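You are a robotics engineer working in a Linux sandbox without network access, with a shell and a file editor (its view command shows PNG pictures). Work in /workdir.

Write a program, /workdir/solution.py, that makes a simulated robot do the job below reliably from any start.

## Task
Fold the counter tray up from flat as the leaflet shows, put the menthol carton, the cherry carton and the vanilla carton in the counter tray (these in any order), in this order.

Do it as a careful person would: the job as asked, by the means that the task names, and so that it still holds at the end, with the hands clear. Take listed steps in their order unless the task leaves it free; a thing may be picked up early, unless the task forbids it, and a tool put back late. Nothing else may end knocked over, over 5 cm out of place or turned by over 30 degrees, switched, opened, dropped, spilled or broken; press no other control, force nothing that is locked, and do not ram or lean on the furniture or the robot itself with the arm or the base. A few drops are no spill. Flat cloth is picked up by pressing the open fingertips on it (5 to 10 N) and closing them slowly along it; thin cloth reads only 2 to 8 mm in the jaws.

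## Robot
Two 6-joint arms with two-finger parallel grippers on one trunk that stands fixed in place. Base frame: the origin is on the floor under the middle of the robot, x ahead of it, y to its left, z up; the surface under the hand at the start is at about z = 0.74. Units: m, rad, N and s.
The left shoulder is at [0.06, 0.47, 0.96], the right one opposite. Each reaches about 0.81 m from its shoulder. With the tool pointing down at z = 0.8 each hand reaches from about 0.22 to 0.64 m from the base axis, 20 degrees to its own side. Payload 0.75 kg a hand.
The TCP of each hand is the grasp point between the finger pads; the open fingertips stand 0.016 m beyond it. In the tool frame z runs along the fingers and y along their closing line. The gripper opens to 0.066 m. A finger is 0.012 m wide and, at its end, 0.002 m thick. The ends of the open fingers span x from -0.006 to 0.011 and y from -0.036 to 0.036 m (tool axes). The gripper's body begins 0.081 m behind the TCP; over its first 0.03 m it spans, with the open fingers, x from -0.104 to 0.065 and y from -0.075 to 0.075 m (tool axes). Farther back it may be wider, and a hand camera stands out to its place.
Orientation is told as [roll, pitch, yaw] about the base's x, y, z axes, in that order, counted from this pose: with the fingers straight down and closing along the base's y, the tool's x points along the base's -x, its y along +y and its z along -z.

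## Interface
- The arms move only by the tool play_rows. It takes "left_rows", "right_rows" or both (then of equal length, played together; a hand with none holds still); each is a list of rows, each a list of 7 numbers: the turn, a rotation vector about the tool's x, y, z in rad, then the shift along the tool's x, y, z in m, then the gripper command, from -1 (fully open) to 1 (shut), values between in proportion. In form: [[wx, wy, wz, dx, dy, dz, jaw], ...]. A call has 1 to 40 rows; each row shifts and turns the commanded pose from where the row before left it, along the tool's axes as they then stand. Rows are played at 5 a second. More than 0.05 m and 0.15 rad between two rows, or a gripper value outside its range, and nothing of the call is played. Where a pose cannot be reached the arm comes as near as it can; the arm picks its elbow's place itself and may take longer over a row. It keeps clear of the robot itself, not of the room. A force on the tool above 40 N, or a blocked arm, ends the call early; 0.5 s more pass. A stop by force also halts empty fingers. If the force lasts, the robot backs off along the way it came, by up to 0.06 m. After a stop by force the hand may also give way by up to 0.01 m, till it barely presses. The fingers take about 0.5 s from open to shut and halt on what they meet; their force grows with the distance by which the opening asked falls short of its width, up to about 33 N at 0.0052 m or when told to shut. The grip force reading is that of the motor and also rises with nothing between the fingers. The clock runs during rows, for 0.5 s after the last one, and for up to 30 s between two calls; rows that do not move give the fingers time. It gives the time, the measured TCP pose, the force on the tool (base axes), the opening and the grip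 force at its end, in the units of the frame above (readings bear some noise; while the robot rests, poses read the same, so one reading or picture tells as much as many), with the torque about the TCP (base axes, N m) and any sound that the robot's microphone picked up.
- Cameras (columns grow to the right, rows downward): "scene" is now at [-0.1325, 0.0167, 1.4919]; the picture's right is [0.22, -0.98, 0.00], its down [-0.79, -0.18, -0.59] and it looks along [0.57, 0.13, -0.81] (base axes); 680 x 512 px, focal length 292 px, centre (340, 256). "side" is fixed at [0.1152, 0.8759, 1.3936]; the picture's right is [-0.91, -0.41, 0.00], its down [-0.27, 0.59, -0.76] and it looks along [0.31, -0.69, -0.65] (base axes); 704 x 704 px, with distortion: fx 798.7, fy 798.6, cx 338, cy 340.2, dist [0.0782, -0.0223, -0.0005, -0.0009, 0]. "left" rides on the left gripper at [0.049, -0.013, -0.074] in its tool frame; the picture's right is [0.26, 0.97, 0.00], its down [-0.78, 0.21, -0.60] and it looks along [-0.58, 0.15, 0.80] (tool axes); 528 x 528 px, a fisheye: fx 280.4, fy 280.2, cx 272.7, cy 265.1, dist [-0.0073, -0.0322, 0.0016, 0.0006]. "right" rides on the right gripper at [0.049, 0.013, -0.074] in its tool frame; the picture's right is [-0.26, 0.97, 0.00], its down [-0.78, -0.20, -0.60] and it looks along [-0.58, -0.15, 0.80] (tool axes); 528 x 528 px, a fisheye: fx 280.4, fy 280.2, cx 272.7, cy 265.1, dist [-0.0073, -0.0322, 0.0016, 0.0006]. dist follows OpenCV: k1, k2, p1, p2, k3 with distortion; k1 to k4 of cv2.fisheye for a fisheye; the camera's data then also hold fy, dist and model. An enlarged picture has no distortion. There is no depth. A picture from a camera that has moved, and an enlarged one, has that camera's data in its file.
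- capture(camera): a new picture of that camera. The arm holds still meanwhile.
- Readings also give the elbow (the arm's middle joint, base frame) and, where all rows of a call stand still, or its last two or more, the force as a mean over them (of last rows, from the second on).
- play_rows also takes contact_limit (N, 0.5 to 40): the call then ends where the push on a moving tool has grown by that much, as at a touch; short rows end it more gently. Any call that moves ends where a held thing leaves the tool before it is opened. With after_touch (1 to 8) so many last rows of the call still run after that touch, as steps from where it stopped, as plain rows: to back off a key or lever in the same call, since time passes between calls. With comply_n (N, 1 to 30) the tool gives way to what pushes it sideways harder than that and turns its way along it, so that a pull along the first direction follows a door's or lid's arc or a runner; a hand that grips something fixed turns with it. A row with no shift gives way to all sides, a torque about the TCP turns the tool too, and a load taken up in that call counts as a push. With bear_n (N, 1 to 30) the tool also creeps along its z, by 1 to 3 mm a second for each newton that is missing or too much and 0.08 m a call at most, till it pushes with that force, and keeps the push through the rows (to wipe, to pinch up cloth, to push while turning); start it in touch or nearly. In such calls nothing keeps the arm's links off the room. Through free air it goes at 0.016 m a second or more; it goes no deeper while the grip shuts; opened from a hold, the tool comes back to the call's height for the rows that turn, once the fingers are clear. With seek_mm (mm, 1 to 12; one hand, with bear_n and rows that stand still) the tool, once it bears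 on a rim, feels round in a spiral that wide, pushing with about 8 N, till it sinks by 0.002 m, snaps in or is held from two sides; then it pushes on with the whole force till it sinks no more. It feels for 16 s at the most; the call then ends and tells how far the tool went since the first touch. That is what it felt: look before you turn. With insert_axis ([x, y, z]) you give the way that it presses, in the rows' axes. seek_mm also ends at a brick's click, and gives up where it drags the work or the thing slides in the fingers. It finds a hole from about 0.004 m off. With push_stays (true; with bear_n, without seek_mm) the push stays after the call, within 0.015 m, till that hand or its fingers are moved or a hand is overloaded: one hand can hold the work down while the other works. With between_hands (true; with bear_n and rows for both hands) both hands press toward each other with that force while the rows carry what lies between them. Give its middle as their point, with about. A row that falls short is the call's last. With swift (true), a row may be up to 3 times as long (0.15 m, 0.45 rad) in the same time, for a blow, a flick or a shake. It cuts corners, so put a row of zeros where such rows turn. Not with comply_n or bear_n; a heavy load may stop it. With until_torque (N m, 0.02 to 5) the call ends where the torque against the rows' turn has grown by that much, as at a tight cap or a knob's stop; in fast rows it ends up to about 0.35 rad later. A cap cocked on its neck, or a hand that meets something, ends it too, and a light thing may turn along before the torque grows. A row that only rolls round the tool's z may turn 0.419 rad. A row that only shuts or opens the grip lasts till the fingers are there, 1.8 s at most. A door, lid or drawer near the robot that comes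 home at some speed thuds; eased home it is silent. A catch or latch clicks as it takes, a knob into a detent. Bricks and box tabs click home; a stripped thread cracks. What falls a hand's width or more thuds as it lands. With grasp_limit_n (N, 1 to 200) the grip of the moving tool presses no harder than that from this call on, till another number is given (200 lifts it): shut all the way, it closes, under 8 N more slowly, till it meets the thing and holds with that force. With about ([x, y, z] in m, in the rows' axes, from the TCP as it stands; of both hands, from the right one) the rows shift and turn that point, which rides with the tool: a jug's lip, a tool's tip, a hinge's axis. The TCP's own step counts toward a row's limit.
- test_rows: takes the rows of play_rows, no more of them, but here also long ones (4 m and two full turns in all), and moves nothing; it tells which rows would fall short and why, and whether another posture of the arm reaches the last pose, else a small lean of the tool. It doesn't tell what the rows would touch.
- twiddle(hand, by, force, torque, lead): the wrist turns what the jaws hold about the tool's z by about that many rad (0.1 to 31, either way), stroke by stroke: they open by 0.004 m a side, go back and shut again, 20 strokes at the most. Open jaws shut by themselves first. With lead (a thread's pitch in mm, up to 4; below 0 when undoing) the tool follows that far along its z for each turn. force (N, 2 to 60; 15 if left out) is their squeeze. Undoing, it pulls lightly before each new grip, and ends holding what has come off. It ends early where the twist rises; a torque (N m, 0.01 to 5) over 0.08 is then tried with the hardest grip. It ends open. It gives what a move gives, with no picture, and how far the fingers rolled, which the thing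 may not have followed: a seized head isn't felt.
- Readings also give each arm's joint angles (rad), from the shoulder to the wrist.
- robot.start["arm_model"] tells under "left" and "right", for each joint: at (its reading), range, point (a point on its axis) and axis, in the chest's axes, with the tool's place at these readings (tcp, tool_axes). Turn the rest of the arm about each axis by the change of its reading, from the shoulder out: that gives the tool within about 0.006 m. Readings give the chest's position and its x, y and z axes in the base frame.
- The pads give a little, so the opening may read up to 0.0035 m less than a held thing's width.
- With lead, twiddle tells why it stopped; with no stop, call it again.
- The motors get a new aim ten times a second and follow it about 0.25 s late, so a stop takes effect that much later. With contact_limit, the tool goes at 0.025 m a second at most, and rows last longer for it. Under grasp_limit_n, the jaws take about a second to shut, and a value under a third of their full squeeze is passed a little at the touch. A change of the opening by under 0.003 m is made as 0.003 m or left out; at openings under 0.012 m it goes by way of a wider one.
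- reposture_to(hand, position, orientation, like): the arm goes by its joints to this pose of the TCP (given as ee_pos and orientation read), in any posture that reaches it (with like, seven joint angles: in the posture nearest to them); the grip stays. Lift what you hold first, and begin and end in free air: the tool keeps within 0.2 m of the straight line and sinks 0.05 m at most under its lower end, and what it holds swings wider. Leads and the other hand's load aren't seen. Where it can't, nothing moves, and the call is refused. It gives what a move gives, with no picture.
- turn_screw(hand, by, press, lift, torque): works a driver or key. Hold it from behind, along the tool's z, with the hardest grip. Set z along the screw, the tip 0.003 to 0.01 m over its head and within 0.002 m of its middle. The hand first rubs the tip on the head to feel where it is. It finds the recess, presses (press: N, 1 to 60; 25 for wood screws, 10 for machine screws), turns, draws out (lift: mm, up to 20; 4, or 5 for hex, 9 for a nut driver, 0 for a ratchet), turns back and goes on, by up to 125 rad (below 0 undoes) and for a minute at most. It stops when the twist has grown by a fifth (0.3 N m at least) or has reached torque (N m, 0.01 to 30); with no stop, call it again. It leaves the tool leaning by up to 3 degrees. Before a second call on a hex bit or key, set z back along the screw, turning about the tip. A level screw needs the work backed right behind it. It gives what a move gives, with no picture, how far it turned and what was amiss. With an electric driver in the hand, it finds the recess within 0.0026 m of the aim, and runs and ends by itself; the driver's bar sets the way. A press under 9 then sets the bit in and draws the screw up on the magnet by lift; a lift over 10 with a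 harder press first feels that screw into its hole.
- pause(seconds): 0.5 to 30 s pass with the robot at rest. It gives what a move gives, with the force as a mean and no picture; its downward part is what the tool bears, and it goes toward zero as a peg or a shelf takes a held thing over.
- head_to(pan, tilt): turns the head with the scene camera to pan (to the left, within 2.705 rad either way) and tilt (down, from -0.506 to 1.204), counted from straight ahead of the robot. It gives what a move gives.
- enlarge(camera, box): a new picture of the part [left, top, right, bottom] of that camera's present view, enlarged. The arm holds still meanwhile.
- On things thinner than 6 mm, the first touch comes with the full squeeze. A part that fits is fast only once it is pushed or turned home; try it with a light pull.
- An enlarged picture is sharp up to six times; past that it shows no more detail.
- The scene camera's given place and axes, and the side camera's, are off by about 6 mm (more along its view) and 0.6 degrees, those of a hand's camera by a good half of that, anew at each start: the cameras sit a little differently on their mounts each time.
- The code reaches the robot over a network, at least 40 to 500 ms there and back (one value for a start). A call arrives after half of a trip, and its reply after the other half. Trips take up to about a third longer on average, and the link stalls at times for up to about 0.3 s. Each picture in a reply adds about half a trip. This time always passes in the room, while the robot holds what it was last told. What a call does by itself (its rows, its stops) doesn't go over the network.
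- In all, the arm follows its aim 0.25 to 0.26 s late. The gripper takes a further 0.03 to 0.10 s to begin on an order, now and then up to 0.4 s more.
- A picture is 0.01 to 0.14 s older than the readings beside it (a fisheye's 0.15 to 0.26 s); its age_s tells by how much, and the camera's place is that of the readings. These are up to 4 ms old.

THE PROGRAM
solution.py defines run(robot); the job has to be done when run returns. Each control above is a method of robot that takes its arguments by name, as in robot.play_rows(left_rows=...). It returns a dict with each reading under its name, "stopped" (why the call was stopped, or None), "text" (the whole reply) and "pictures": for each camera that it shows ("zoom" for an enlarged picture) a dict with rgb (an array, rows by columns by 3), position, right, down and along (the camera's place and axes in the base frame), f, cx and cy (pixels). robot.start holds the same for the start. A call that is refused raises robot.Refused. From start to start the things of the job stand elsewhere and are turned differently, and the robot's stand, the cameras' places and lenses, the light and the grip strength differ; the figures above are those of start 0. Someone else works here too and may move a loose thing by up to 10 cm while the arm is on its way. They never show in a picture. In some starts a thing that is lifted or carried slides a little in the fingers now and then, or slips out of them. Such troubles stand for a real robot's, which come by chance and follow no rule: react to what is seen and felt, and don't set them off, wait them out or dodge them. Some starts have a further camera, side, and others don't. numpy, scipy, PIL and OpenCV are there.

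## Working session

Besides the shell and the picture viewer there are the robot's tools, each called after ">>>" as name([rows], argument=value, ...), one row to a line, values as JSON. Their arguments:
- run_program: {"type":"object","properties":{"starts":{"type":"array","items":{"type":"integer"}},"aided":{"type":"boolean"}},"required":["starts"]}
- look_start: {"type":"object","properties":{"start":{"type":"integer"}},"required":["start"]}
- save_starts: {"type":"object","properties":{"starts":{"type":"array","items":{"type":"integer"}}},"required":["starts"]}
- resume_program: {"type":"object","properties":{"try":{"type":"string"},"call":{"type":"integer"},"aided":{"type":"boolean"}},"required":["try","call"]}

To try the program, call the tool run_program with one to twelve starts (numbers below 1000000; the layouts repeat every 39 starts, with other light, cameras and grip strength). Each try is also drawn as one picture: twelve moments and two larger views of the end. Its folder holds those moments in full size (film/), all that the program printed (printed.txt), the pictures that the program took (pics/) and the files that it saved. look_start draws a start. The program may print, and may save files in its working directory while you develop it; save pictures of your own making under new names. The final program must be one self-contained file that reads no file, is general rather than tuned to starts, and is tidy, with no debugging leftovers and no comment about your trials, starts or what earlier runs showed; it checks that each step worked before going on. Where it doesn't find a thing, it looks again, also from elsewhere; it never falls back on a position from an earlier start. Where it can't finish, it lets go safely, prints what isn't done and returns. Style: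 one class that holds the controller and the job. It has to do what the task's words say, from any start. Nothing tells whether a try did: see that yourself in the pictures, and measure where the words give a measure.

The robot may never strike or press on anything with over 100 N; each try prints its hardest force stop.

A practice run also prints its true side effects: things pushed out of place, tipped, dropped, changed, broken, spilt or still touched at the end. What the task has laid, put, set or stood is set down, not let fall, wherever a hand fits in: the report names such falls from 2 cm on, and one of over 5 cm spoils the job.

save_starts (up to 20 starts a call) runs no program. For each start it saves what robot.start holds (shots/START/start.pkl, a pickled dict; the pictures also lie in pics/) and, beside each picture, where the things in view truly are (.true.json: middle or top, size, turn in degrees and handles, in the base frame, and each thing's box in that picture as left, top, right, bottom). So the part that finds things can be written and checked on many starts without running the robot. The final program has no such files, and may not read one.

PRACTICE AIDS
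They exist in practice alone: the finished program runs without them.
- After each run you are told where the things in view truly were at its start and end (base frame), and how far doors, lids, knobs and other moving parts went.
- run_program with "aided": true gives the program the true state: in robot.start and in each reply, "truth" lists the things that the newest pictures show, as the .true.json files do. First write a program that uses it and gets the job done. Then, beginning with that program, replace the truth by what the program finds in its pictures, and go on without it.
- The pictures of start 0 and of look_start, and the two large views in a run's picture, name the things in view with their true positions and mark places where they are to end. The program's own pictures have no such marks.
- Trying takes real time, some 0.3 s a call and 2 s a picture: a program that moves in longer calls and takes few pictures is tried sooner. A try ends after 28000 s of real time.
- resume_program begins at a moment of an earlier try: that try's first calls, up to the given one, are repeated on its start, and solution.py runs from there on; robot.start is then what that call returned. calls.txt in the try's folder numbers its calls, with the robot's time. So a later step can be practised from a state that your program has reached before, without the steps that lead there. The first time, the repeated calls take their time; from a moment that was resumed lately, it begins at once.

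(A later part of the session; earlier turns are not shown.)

View /workdir/v/a.png

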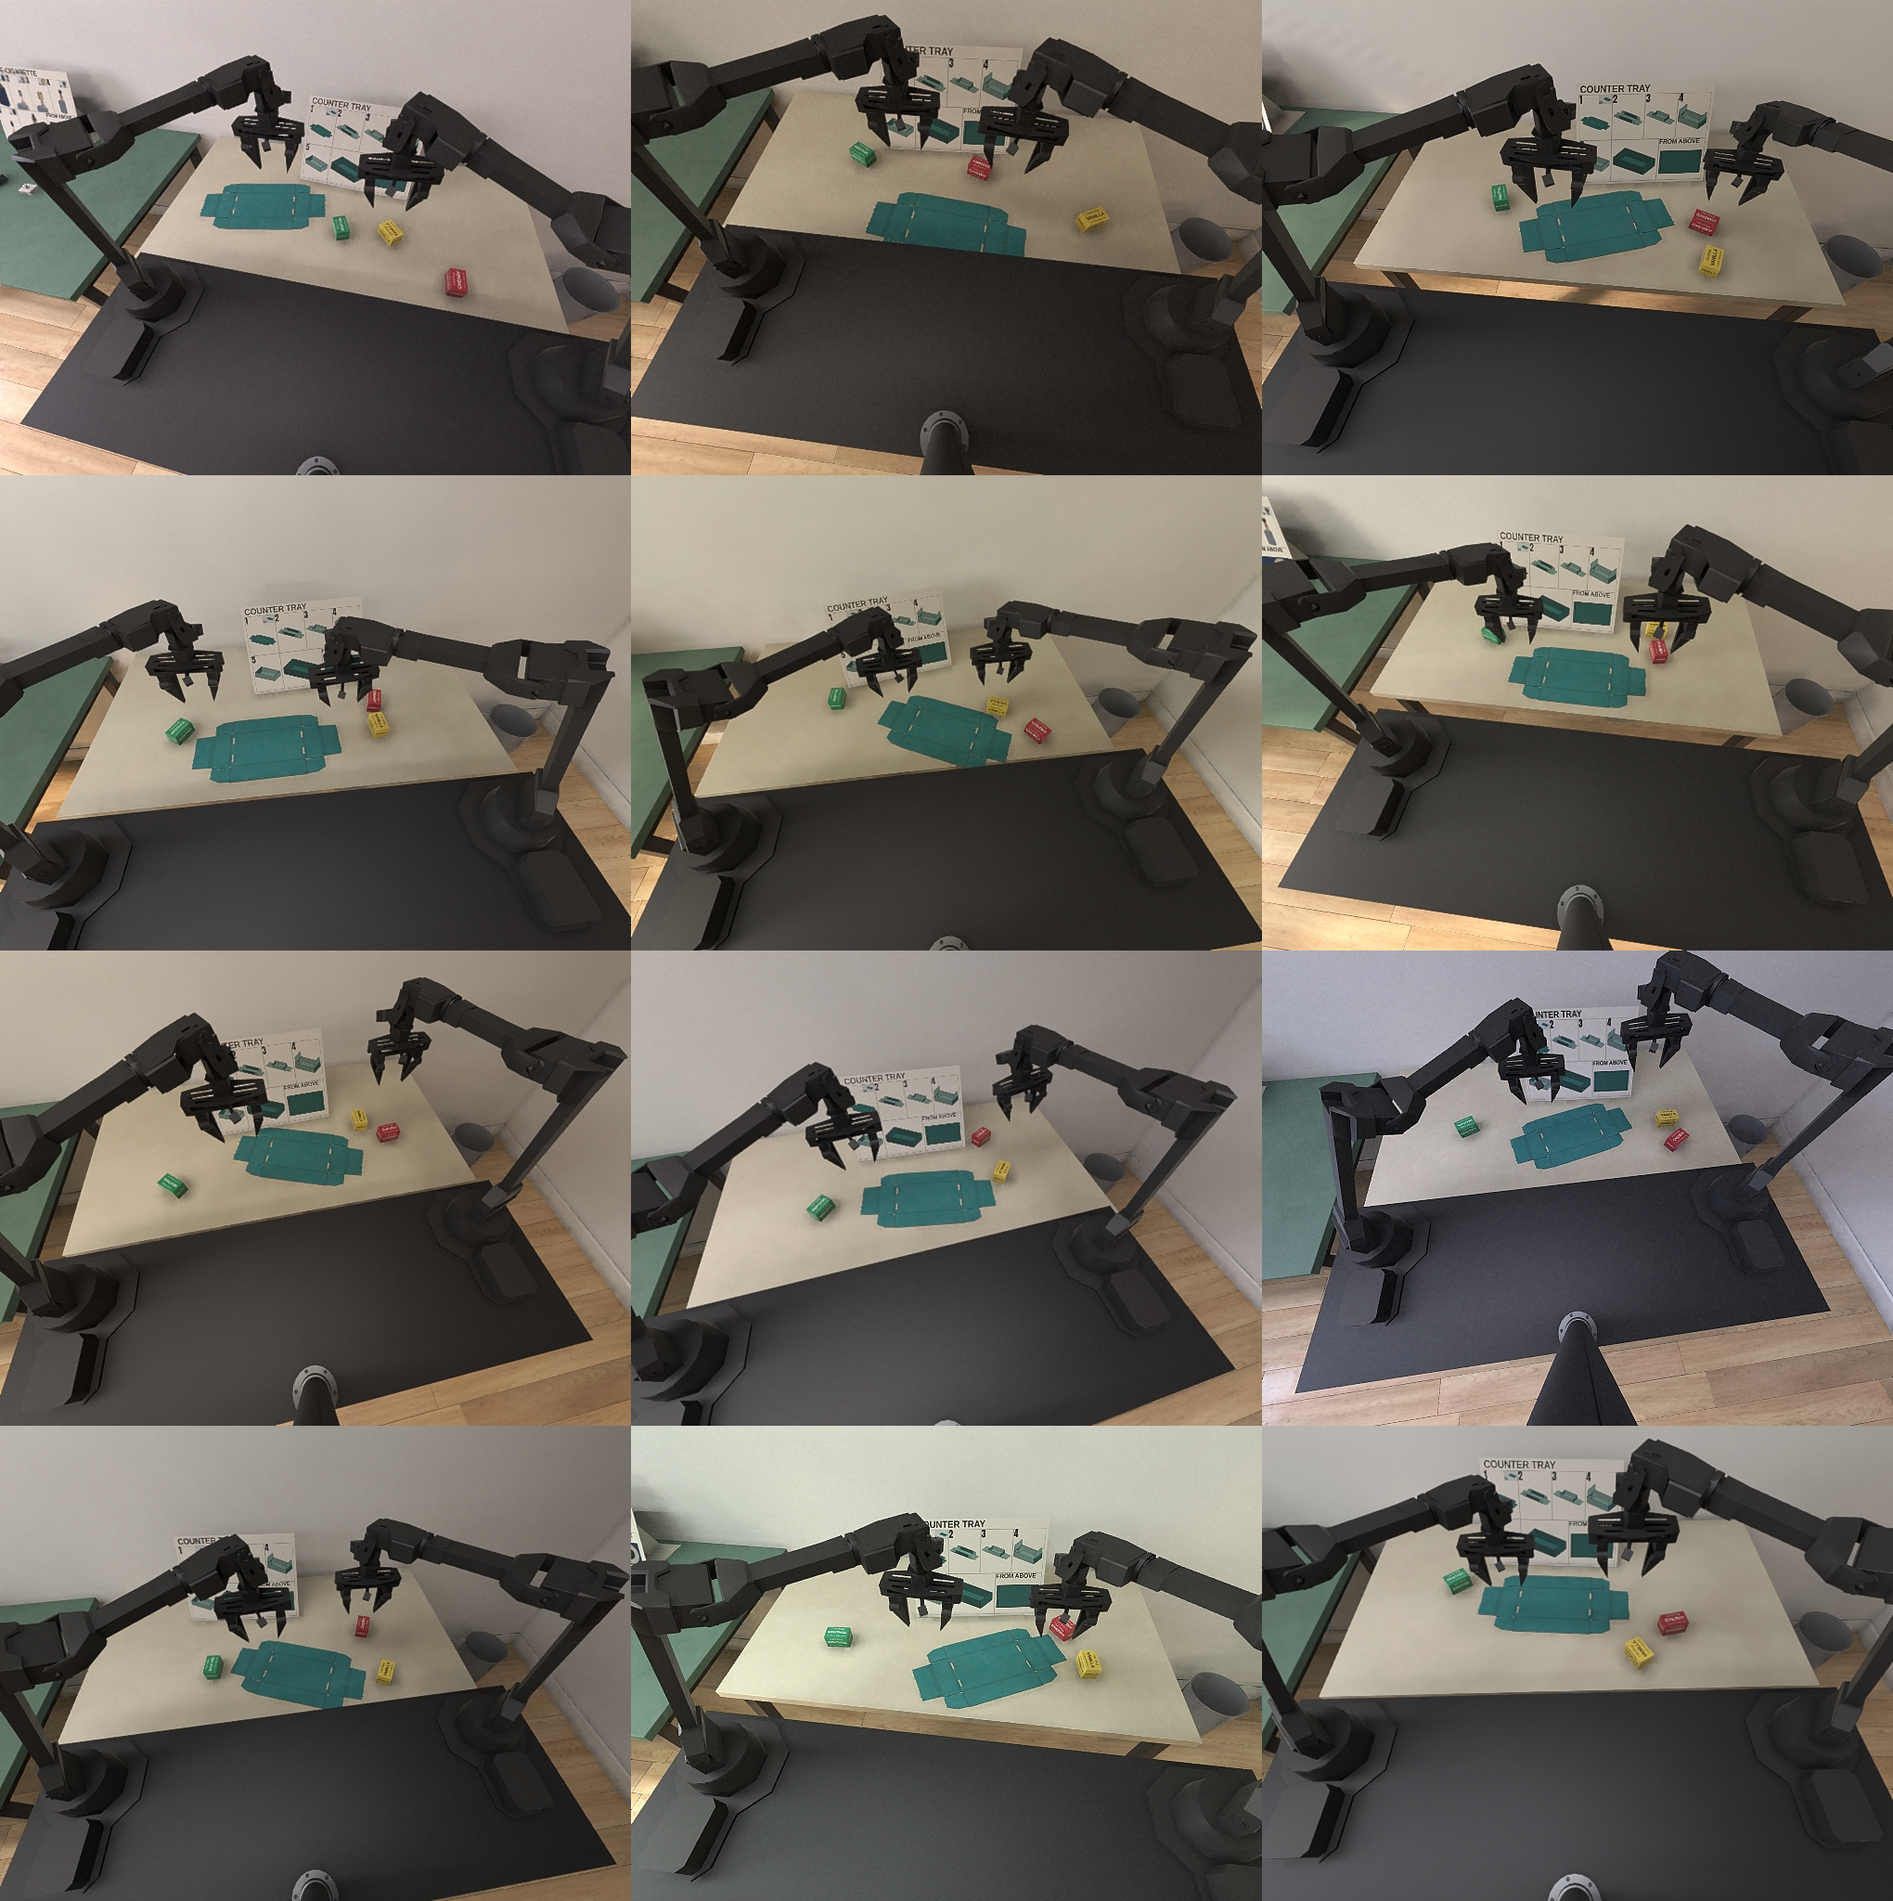

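View /workdir/v/b.png

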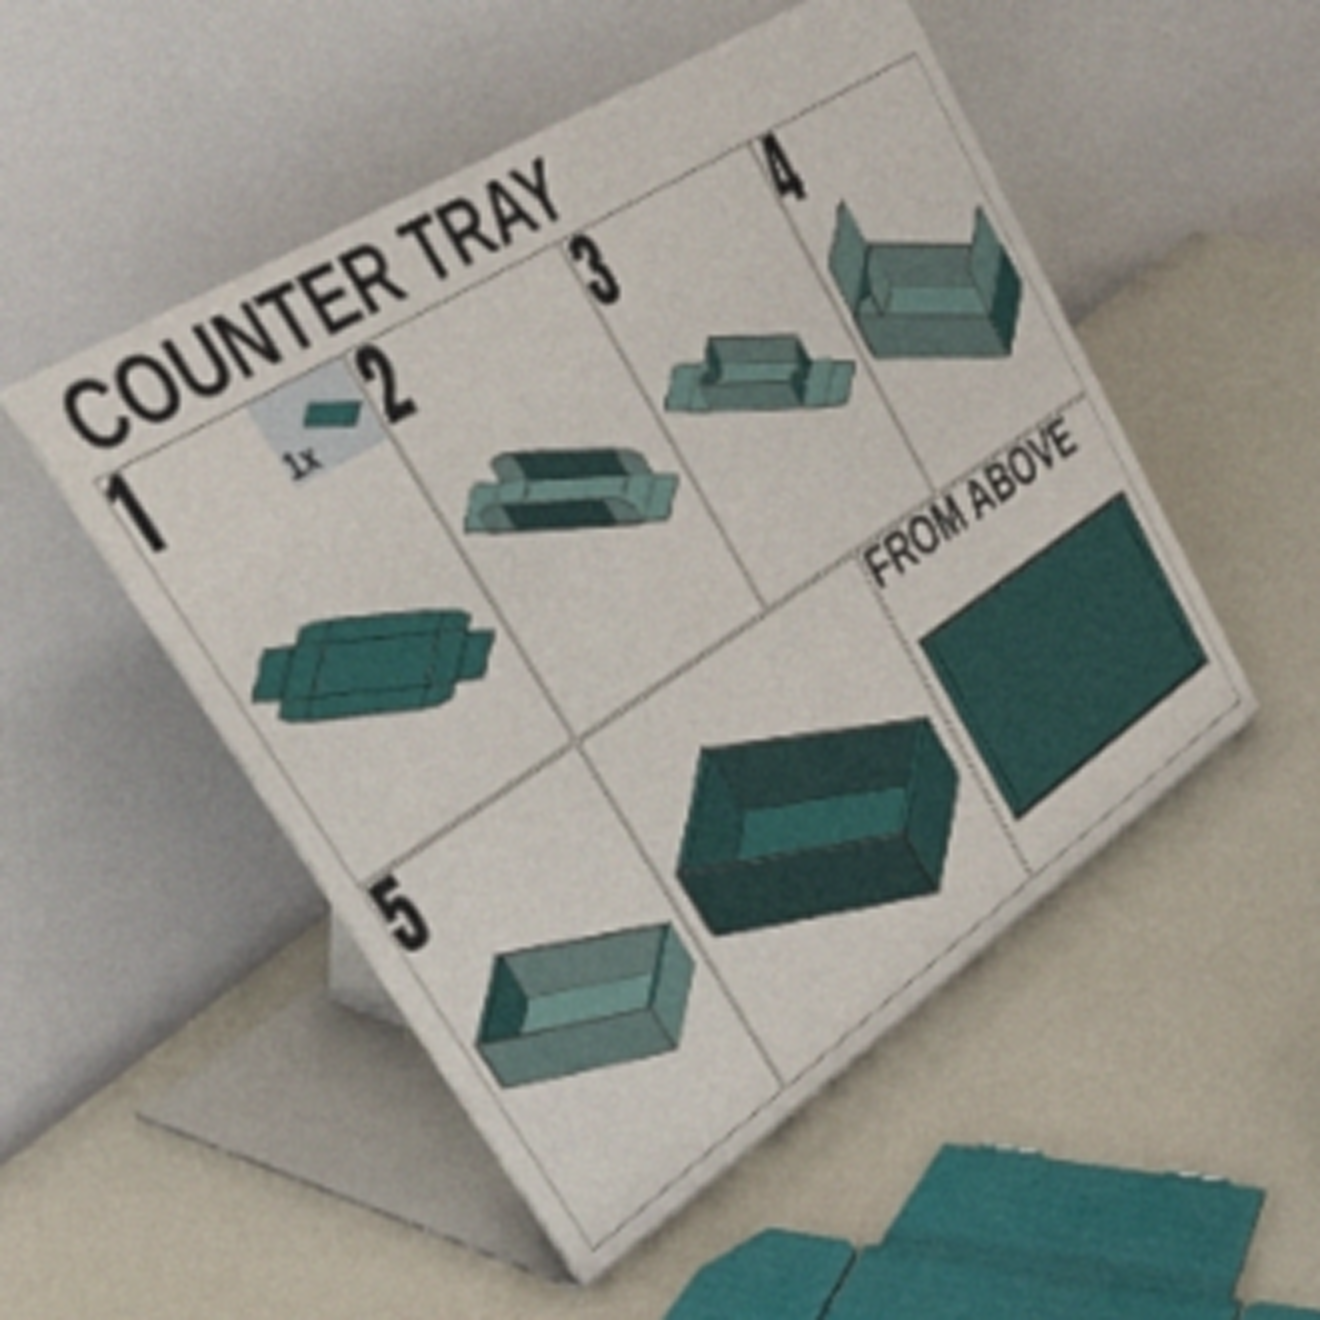

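View /workdir/v/c.png

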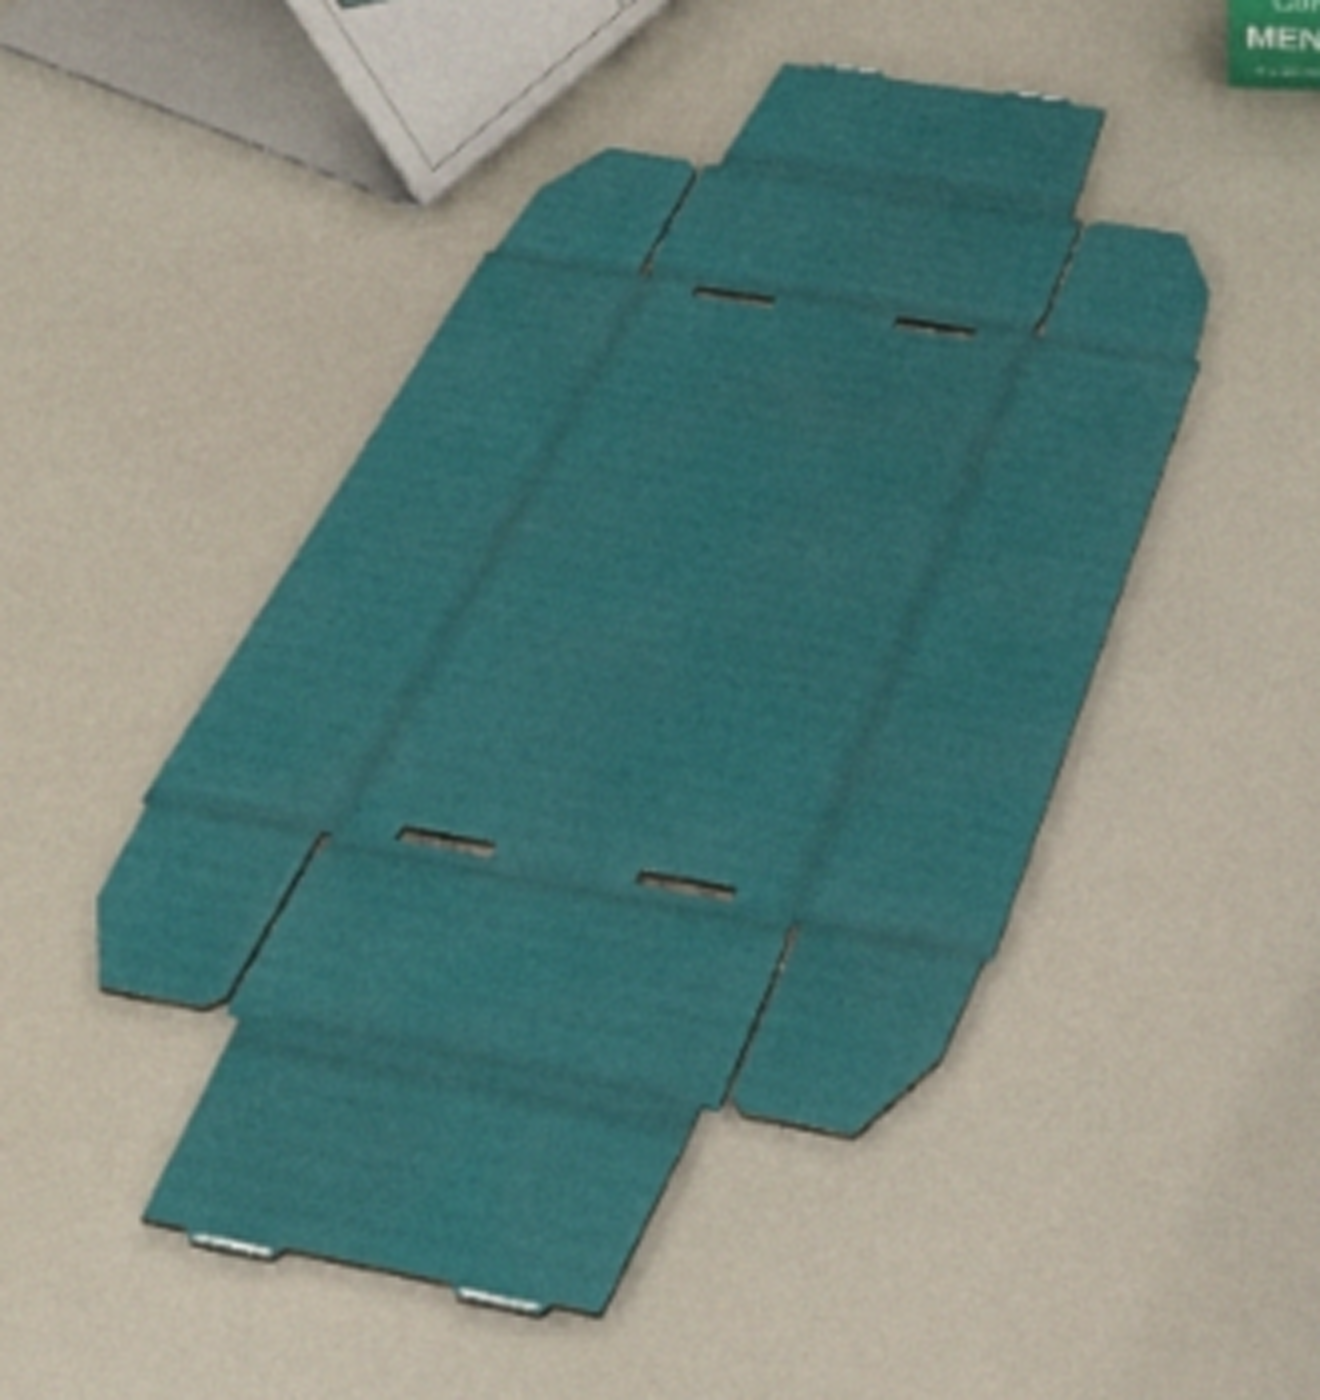

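```bash
cd /workdir; cat > solution.py <<'E'
import numpy as np, time, os, sys, json
def run(robot):
    print(os.getcwd(), sys.version, [a for a in dir(robot) if not a.startswith('_')])
    print(robot.start.keys())
    print(json.dumps(robot.start.get('truth'))[:6000])
    t=time.time()
    r=robot.play_rows(left_rows=[[0,0,0,0,0.03,0,-1]]*8,right_rows=[[0,0,0,0,-0.03,0,1]]*8)
    print(time.time()-t, r.keys(), r['text'], r['pictures'].keys())
    t=time.time()
    r=robot.capture(camera='scene')
    print(time.time()-t, r.keys(), r['text'], r['pictures'].keys())
    t=time.time()
    r=robot.enlarge(camera='scene',box=[240,120,420,260])
    print(time.time()-t, r.keys(), r['text'], {k:(v if k!='rgb' else v.shape) for k,v in r['pictures']['zoom'].items()})
    r=robot.enlarge(camera='scene',box=[220,230,400,330])
    print({k:(v if k!='rgb' else v.shape) for k,v in r['pictures']['zoom'].items()})
    r=robot.capture(camera='right')
    r=robot.enlarge(camera='right',box=[200,120,360,280])
    print({k:(v if k!='rgb' else v.shape) for k,v in r['pictures']['zoom'].items()})
    r=robot.pause(seconds=0.5)
    print(r.keys(), r['text'])
    r=robot.test_rows(left_rows=[[0,0,0,0,-0.8,0,-1]])
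    print(r)
E
```

```text
(no output)
```

>>> run_program(starts=[3], aided=true)

```text
start 3: the program ran to its end; ended at 5 s after 8 calls; force stops 0; side effects: none; picture: runs/003_start3/film.png
truly, at the start (base frame, m): counter tray middle [0.397, 0.087, 0.741], turned 91.0 degrees; menthol carton middle [0.468, 0.365, 0.762], turned -32.0 degrees; counter tray inside top [0.393, 0.087, 0.743], turned 91.0 degrees; cherry carton middle [0.533, -0.284, 0.762], turned 166.0 degrees; vanilla carton middle [0.426, -0.271, 0.762], turned -174.0 degrees; counter tray left inner wall middle [0.4, -0.114, 0.741], turned to 0.0 degrees (shut 90.0, open 0.0); counter tray left back ear middle [0.312, -0.054, 0.741], turned to 0.0 degrees (shut 90.0, open 0.0); counter tray left wall top middle [0.4, -0.085, 0.741], turned to 0.0 degrees (shut 90.0, open 0.0); counter tray left outer wall middle [0.399, -0.055, 0.741], turned to 0.0 degrees (shut 90.0, open 0.0); counter tray right outer wall middle [0.394, 0.23, 0.741], turned to 0.0 degrees (shut 90.0, open 0.0); counter tray right wall top middle [0.393, 0.26, 0.741], turned to 0.0 degrees (shut 90.0, open 0.0); counter tray right back ear middle [0.307, 0.225, 0.741], turned to 0.0 degrees (shut 90.0, open 0.0); counter tray right inner wall middle [0.393, 0.289, 0.741], turned to 0.0 degrees (shut 90.0, open 0.0); counter tray right front ear middle [0.481, 0.228, 0.741], turned to 0.0 degrees (shut 90.0, open 0.0); counter tray left front ear middle [0.486, -0.051, 0.741], turned to 0.0 degrees (shut 90.0, open 0.0); counter tray back wall middle [0.308, 0.086, 0.741], turned to 0.0 degrees (shut 90.0, open 0.0)
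truly, at the end (base frame, m): counter tray middle [0.397, 0.087, 0.741], turned 91.0 degrees; menthol carton middle [0.468, 0.365, 0.762], turned -32.0 degrees; counter tray inside top [0.393, 0.087, 0.743], turned 91.0 degrees; cherry carton middle [0.533, -0.284, 0.762], turned 166.0 degrees; vanilla carton middle [0.426, -0.271, 0.762], turned -174.0 degrees; counter tray right inner wall middle [0.393, 0.289, 0.741], turned to 0.0 degrees (shut 90.0, open 0.0); counter tray right wall top middle [0.393, 0.26, 0.741], turned to 0.0 degrees (shut 90.0, open 0.0); counter tray right outer wall middle [0.394, 0.23, 0.741], turned to 0.0 degrees (shut 90.0, open 0.0); counter tray right back ear middle [0.307, 0.225, 0.741], turned to 0.0 degrees (shut 90.0, open 0.0); counter tray left inner wall middle [0.4, -0.114, 0.741], turned to 0.0 degrees (shut 90.0, open 0.0); counter tray right front ear middle [0.481, 0.228, 0.741], turned to 0.0 degrees (shut 90.0, open 0.0); counter tray left wall top middle [0.4, -0.085, 0.741], turned to 0.0 degrees (shut 90.0, open 0.0); counter tray left back ear middle [0.312, -0.054, 0.741], turned to 0.0 degrees (shut 90.0, open 0.0); counter tray left outer wall middle [0.399, -0.055, 0.741], turned to 0.0 degrees (shut 90.0, open 0.0); counter tray left front ear middle [0.486, -0.051, 0.741], turned to 0.0 degrees (shut 90.0, open 0.0)
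truly, parts that move: counter tray left inner wall turns from 90 (shut) to 0 (open) degrees: 0 at the start, 0 to 0 on the way, 0 at the end; counter tray left back ear turns from 90 (shut) to 0 (open) degrees: 0 at the start, 0 to 0 on the way, 0 at the end; counter tray left wall top turns from 90 (shut) to 0 (open) degrees: 0 at the start, 0 to 0 on the way, 0 at the end; counter tray left outer wall turns from 90 (shut) to 0 (open) degrees: 0 at the start, 0 to 0 on the way, 0 at the end; counter tray right outer wall turns from 90 (shut) to 0 (open) degrees: 0 at the start, 0 to 0 on the way, 0 at the end; counter tray right wall top turns from 90 (shut) to 0 (open) degrees: 0 at the start, 0 to 0 on the way, 0 at the end; counter tray right back ear turns from 90 (shut) to 0 (open) degrees: 0 at the start, 0 to 0 on the way, 0 at the end; counter tray right inner wall turns from 90 (shut) to 0 (open) degrees: 0 at the start, 0 to 0 on the way, 0 at the end
 inside', 'top': [0.393, 0.087, 0.743], 'size': [0.187, 0.096], 'yaw': 91.0}, {'name': 'cherry carton', 'centre': [0.533, -0.284, 0.762], 'size': [0.07, 0.044, 0.044], 'yaw': 166.0, 'tilt': 0, 'foot_top_z': [0.74, 0.784]}, {'name': 'vanilla carton', 'centre': [0.426, -0.271, 0.762], 'size': [0.07, 0.044, 0.044], 'yaw': -174.0, 'tilt': 0, 'foot_top_z': [0.74, 0.784]}, {'name': 'counter tray right inner wall', 'centre': [0.393, 0.289, 0.741], 'handles': [[0.392, 0.307, 0.741]], 'moves': 'turns', 'axis': [1.0, 0.02, 0.0], 'pivot': [0.393, 0.263, 0.741], 'now': 0.0, 'shut_open': [90.0, 0.0]}, {'name': 'counter tray right wall top', 'centre': [0.393, 0.26, 0.741], 'moves': 'turns', 'axis': [1.0, 0.02, 0.0], 'pivot': [0.393, 0.256, 0.741], 'now': 0.0, 'shut_open': [90.0, 0.0]}, {'name': 'counter tray right outer wall',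 'centre': [0.394, 0.23, 0.741], 'moves': 'turns', 'axis': [1.0, 0.02, 0.0], 'pivot': [0.394, 0.203, 0.741], 'now': 0.0, 'shut_open': [90.0, 0.0]}, {'name': 'counter tray right back ear', 'centre': [0.307, 0.225, 0.741], 'handles': [[0.311, 0.248, 0.741]], 'moves': 'turns', 'axis': [1.0, 0.02, 0.0], 'pivot': [0.306, 0.198, 0.741], 'now': 0.0, 'shut_open': [90.0, 0.0]}, {'name': 'counter tray left inner wall', 'centre': [0.4, -0.114, 0.741], 'handles': [[0.401, -0.133, 0.741]], 'moves': 'turns', 'axis': [-1.0, -0.02, 0.0], 'pivot': [0.4, -0.088, 0.741], 'now': 0.0, 'shut_open': [90.0, 0.0]}, {'name': 'counter tray right front ear', 'centre': [0.481, 0.228, 0.741], 'handles': [[0.476, 0.251, 0.741]], 'moves': 'turns', 'axis': [1.0, 0.02, 0.0], 'pivot': [0.483, 0.201, 0.741], 'now': 0.0, 'shut_open': [90.0, 0.0]}, {'name': 'counter tray left wall top', 'centre': [0.4, -0.085, 0.741], 'moves': 'turns', 'axis': [-1.0, -0.02, 0.0], 'pivot': [0.4, -0.082, 0.741], 'now': 0.0, 'shut_open': [90.0, 0.0]}, {'name': 'counter tray left back ear', 'centre': [0.312, -0.054, 0.741], 'handles': [[0.317, -0.076, 0.741]], 'moves': 'turns', 'axis': [-1.0, -0.02, 0.0], 'pivot': [0.31, -0.027, 0.741], 'now': 0.0, 'shut_open': [90.0, 0.0]}, {'name': 'counter tray left outer wall', 'centre': [0.399, -0.055, 0.741], 'moves': 'turns', 'axis': [-1.0, -0.02, 0.0], 'pivot': [0.399, -0.029, 0.741], 'now': 0.0, 'shut_open': [90.0, 0.0]}, {'name': 'counter tray left front ear', 'centre': [0.486, -0.051, 0.741], 'handles': [[0.482, -0.073, 0.741]], 'moves': 'turns', 'axis': [-1.0, -0.02, 0.0], 'pivot': [0.487, -0.023, 0.741], 'now': 0.0, 'shut_open': [90.0, 0.0]}], 'pictures': {}}
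```

```bash
cd /workdir; ls -R runs/003_start3; cut -c1-1500 runs/003_start3/printed.txt; cat runs/003_start3/calls.txt | cut -c1-300
```

```text
runs/003_start3:
calls.txt
film
film.png
pics
printed.txt
solution.py

runs/003_start3/film:
00_0s.png
01_0s.png
02_0s.png
03_2s.png
04_2s.png
05_2s.png
06_2s.png
07_2s.png
08_2s.png
09_5s.png
10_5s.png
11_5s.png

runs/003_start3/pics:
000_left.json
000_left.png
000_right.json
000_right.png
000_scene.json
000_scene.png
000_side.json
000_side.png
002_scene.json
002_scene.png
003_zoom.json
003_zoom.png
004_zoom.json
004_zoom.png
005_right.json
005_right.png
006_zoom.json
006_zoom.png
/workdir/runs/003_start3 3.13.15 (main, Aug  5 2026, 12:25:43) [GCC 15.3.0] ['Refused', 'start']
dict_keys(['stopped', 'text', 't', 'left_ee_pos', 'left_orientation', 'left_force', 'left_wrist_torque', 'left_finger_gap', 'left_finger_force', 'left_joint angles', 'left_elbow', 'right_ee_pos', 'right_orientation', 'right_force', 'right_wrist_torque', 'right_finger_gap', 'right_finger_force', 'right_joint angles', 'right_elbow', 'chest position', 'chest axes', 'head pan, tilt', 'truth', 'pictures', 'arm_model'])
[{"name": "counter tray", "centre": [0.397, 0.087, 0.741], "size": [0.231, 0.123, 0.003], "yaw": 91.0, "tilt": 0, "foot_top_z": [0.74, 0.743]}, {"name": "menthol carton", "centre": [0.468, 0.365, 0.762], "size": [0.07, 0.044, 0.044], "yaw": -32.0, "tilt": 0, "foot_top_z": [0.74, 0.784]}, {"name": "counter tray inside", "top": [0.393, 0.087, 0.743], "size": [0.187, 0.096], "yaw": 91.0}, {"name": "cherry carton", "centre": [0.533, -0.284, 0.762], "size": [0.07, 0.044, 0.044], "yaw": 166.0, "tilt": 0, "foot_top_z": [0.74, 0.784]}, {"name": "vanilla carton", "centre": [0.426, -0.271, 0.762], "size": [0.07, 0.044, 0.044], "yaw": -174.0, "tilt": 0,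 "foot_top_z": [0.74, 0.784]}, {"name": "counter tray left inner wall", "centre": [0.4, -0.114, 0.741], "handles": [[0.401, -0.133, 0.741]], "moves": "turns", "axis": [-1.0, -0.02, 0.0], "pivot": [0.4, -0.088, 0.741], "now": 0.0, "shut_open": [90.0, 0.0]}, {"name": "counter tray left back ear", "centre": [0.312, -0.054, 0.741], "handles": [[0.317, -0.076, 0.741]], "moves": "turns", "axis": [-1.0, -0.02, 0.0], "pivot": [0.31, -0.027, 0.741], "now": 0.0, "shut_open": [90.0, 0.0]}, {"name": "counter tray left wall top", "centre": [0.4, -0.085, 0.741], "moves": "turns", "axis": [-1.0, -0.02, 0.0], "pivot": [0.4, -0.082, 0.741], "now": 0.0, "shut_open": [90.0, 0.0]}, {"name": "counter tray left outer wall", "centre": [0.399, -0.055, 0.741], "moves": "turns", "axis": [-1.0, -0.02, 0.0], "pivot": [0.399, -0.029, 0.741], "now": 0.0, "shut_open": 
0.5185556411743164 dict_keys(['stopped', 'text', 't', 'left_ee_pos', 'left_orientation', 'left_force', 'left_wrist_torque', 'left_finger_gap', 'left_finger_force', 'left_joint angles', 'left_elbow', 'right_ee_pos', 'right_orientation', 'right_force', 'right_wrist_torque', 'right_finger_gap', 'right_finger_force', 'right_joint angles', 'right_elbow', "left joints allow a turn about the tool's z of", "right joints allow a turn about the tool's z of", 'chest position', 'chest axes', 'head pan, tilt', 'truth', 'pictures']) t: 2.3
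left_ee_pos: [0.3663, 0.4491, 1.0195]
left_orientation: [0.0, 0.025, -0.002]
left_force: [8.9, -0.7, 2.8]
left_wrist_torque: [0.05, 0.16, 0.03]
left_finger_gap: 0.0661
left_finger_force: 0.0
left_joint angles: [0.068, -0.145, 0.0, 1.871, 0.002, 1.442, 0.066]
left_elbow: [0.0759, 0.469, 1.265]
right_ee_pos: [0.3297, -0.3646, 1.0]
right_orientation: [0.0, 0.021, 0.004]
right_force: [6.3, 2.9, 1.1]
right_wrist_torque: [-0.07, 0.08, -0.01]
right_finger_gap: 0.0
right_finger_force: 15.7
right_joint angles: [0.368, -0.192, 0.0, 1.986, 0.007, 1.368, 0.361]
right_elbow: [0.061, -0.4699, 1.2659]
left joints allow a turn about the tool's z of: [2.967, -2.967]
right joints allow a turn about the tool's z of: [2.618, -3.316]
chest position: [0.0001, -0.0001, 0.9599]
chest axes: [[1.0, 0.0, 0.0], [0.0, 1.0, 0.0], [0.0, 0.0, 1.0]]
head pan, tilt: [-0.112, 0.859] dict_keys([])
0.40573620796203613 dict_keys(['stopped', 'text', 'taken', 'truth', 'pictures']) taken dict_keys(['scene'])
0.37392306327819824 dict_keys(['stopped', 'text', '3.66 times; it has an f, cx and cy of its own', 'truth', 'pictures']) 3.66 times; it has an f, cx and cy of its own {'position': array([-0.1259, -0.0091,  1.4988]), 'right': array([-0.112 , -0.9937,  0.    ]), 'down': array([-0.7519,  0.0847, -0.6538]), 'along': array([ 0.6497, -0.0732, -0.7567]), 'f': 1122.4, 'cx': 376.6, 'cy': 497.4, 'age_s': 0.037, 'rgb': (512, 680, 3)}
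{'position': array([-0.1259, -0.0091,  1.4988]), 'right': array([-0.112 , -0.9937,  0.    ]), 'down': array([-0.7519,  0.0847, -0.6538]), 'along': array([ 0.6497, -0.0732, -0.7567]), 'f': 1159.4, 'cx': 453.3, 'cy': 165.3, 'age_s': 0.033, 'rgb': (512, 680, 3)}
{'position': array([ 0.2834, -0.3536,  1.0758]), 'right': array([ 0.2555,  0.9668, -0.0058]), 'down': array([ 0.7879, -0.2047,  0.5808]), 'along': array([ 0.5604, -0.153 , -0.814 ]), 'f': 807.5, 'cx': 237.9, 'cy': 482.6, 'age_s': 0.206, 'rgb': (528, 528, 3)}
dict_keys(['stopped', 'text', 't', 'left_ee_pos', 'left_orientation', 'left_force', 'left_mean force', 'left_wrist_torque', 'left_finger_gap', 'left_finger_force', 'left_joint angles', 'left_elbow', 'right_ee_pos', 'right_orientation', 'right_force', 'right_mean force', 'right_wrist_torque', 'right_finger_gap', 'right_finger_force', 'right_joint angles', 'right_elbow', 'chest position', 'chest axes', 'head pan, tilt', 'truth', 'pictures']) t: 5.0
left_ee_pos: [0.3656, 0.4498, 1.0194]
left_orientation: [0.0, 0.025, 0.0]
left_force: [6.1, -1.0, 0.8]
left_mean force: [7.78, -0.89, 1.88]
left_wrist_torque: [0.09, 0.18, 0.0]
left_finger_gap: 0.0661
left_finger_force: 0.1
left_joint angles: [0.065, -0.147, 0.0, 1.873, 0.002, 1.442, 0.065]
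left_elbow: [0.0751, 0.469, 1.265]
right_ee_pos: [0.3294, -0.3663, 0.9995]
right_orientation: [0.0, 0.023, 0.0]
right_force: [6.5, 3.1, 0.9]
right_mean force: [5.77, 2.74, 0.9]
right_wrist_torque: [-0.1, 0.12, 0.02]
right_finger_gap: 0.0
right_finger_force: 15.6
right_joint angles: [0.363, -0.194, 0.0, 1.988, 0.009, 1.368, 0.36]
right_elbow: [0.0597, -0.47, 1.2661]
chest position: [0.0001, -0.0001, 0.9599]
chest axes: [[1.0, 0.0, 0.0], [0.0, 1.0, 0.0], [0.0, 0.0, 1.0]]
head pan, tilt: [-0.112, 0.859]
{'stopped': None, 'text': 'left hand would fall short: row 1 (row 1: the arm is stretched; short by 0.366 m and 0.0 rad; no clear posture reaches the last pose from here)', 'left hand would fall short': 'row 1 (row 1: the arm is stretched; short by 0.366 m and 0.0 rad; no clear posture reaches the last pose from here)', 'truth': [{'name': 'counter tray', 'centre': [0.397, 0.087, 0.741], 'size': [0.231, 0.123, 0.003], 'yaw': 91.0, 'tilt': 0, 'foot_top_z': [0.74, 0.743]}, {'name': 'menthol carton', 'centre': [0.468, 0.365, 0.762], 'size': [0.07, 0.044, 0.044], 'yaw': -32.0, 'tilt': 0, 'foot_top_z': [0.74, 0.784]}, {'name': 'counter tray inside', 'top': [0.393, 0.087, 0.743], 'size': [0.187, 0.096], 'yaw': 91.0}, {'name': 'cherry carton', 'centre': [0.533, -0.284, 0.762], 'size': [0.07, 0.044, 0.044], 'yaw': 166.0, 'tilt': 0, 'foot_top_z': [0.74, 0.784]}, {'name': 'vanilla carton', 'centre': [0.426, -0.271, 0.762], 'size': [0.07, 0.044, 0.044], 'yaw': -174.0, 'tilt': 0, 'foot_top_z': [0.74, 0.784]}, {'name': 'counter tray right inner wall', 'centre': [0.393, 0.289, 0.741], 'handles': [[0.392, 0.307, 0.741]], 'moves': 'turns', 'axis': [1.0, 0.02, 0.0], 'pivot': [0.393, 0.263, 0.741], 'now': 0.0, 'shut_open': [90.0, 0.0]}, {'name': 'counter tray right wall top', 'centre': [0.393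, 0.26, 0.741], 'moves': 'turns', 'axis': [1.0, 0.02, 0.0], 'pivot': [0.393, 0.256, 0.741], 'now': 0.0, 'shut_open': [90.0, 0.0]}, {'name': 'counter tray right outer wall', 'centre': [0.394, 0.23, 0.741], '
1 2.3 s play_rows
2 2.5 s capture
3 2.8 s enlarge
4 3.1 s enlarge
5 3.4 s capture
6 3.7 s enlarge
7 5.0 s pause
8 5.3 s test_rows
```

View /workdir/runs/003_start3/film.png

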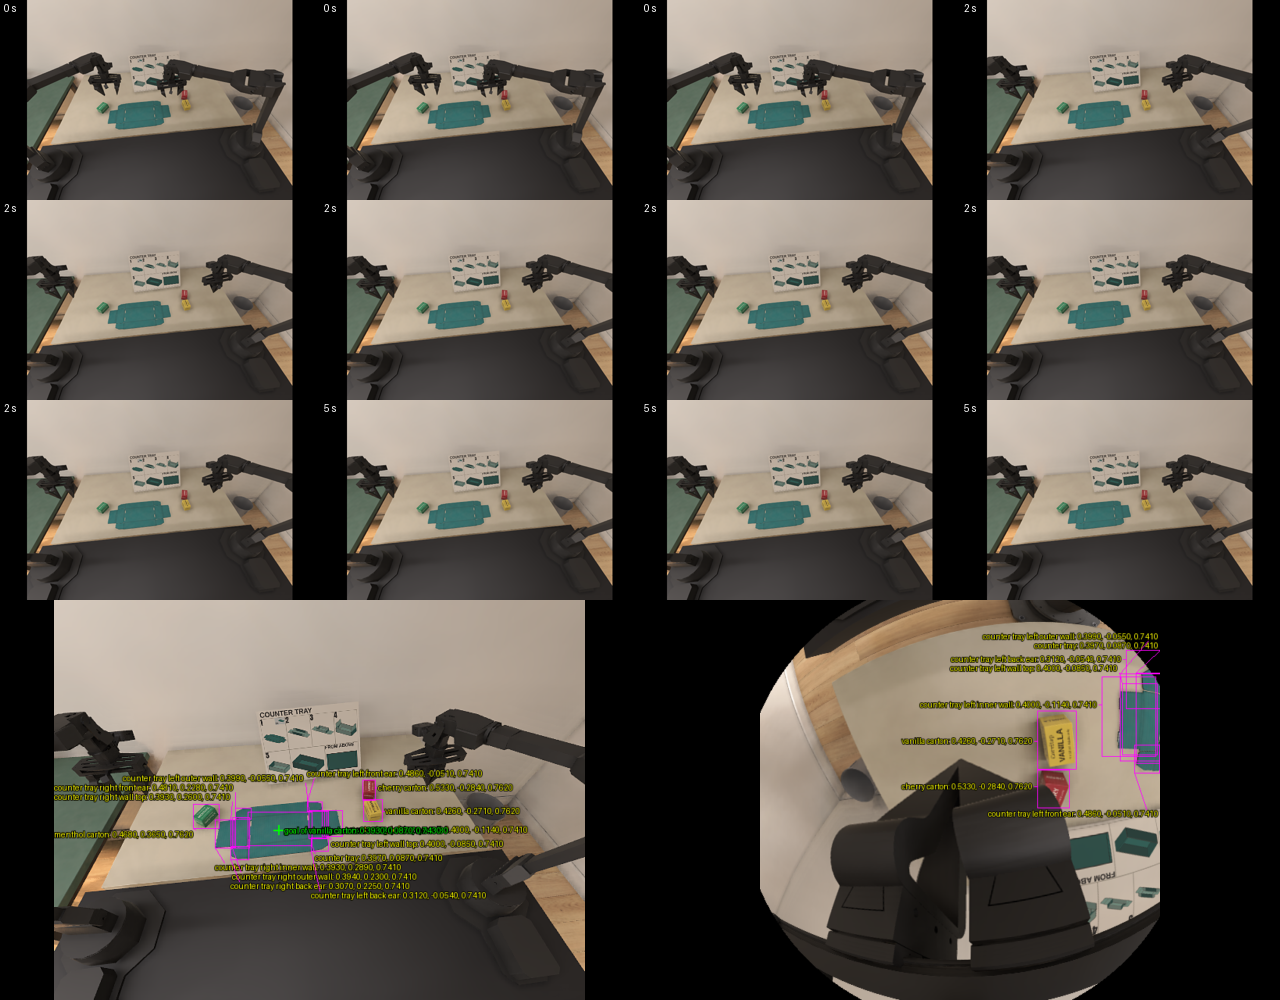

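```bash
cd /workdir; python3 - <<'E'
import cv2,numpy as np
d='runs/003_start3/pics/'
a=cv2.imread(d+'003_zoom.png');b=cv2.imread(d+'004_zoom.png');c=cv2.imread(d+'005_right.png');e=cv2.imread(d+'006_zoom.png')
p=lambda i:cv2.copyMakeBorder(i,0,528-i.shape[0],0,680-i.shape[1],0)
cv2.imwrite('v/a.png',np.vstack([np.hstack([p(a),p(b)]),np.hstack([p(c),p(e)])]))
E
```

```text
(no output)
```

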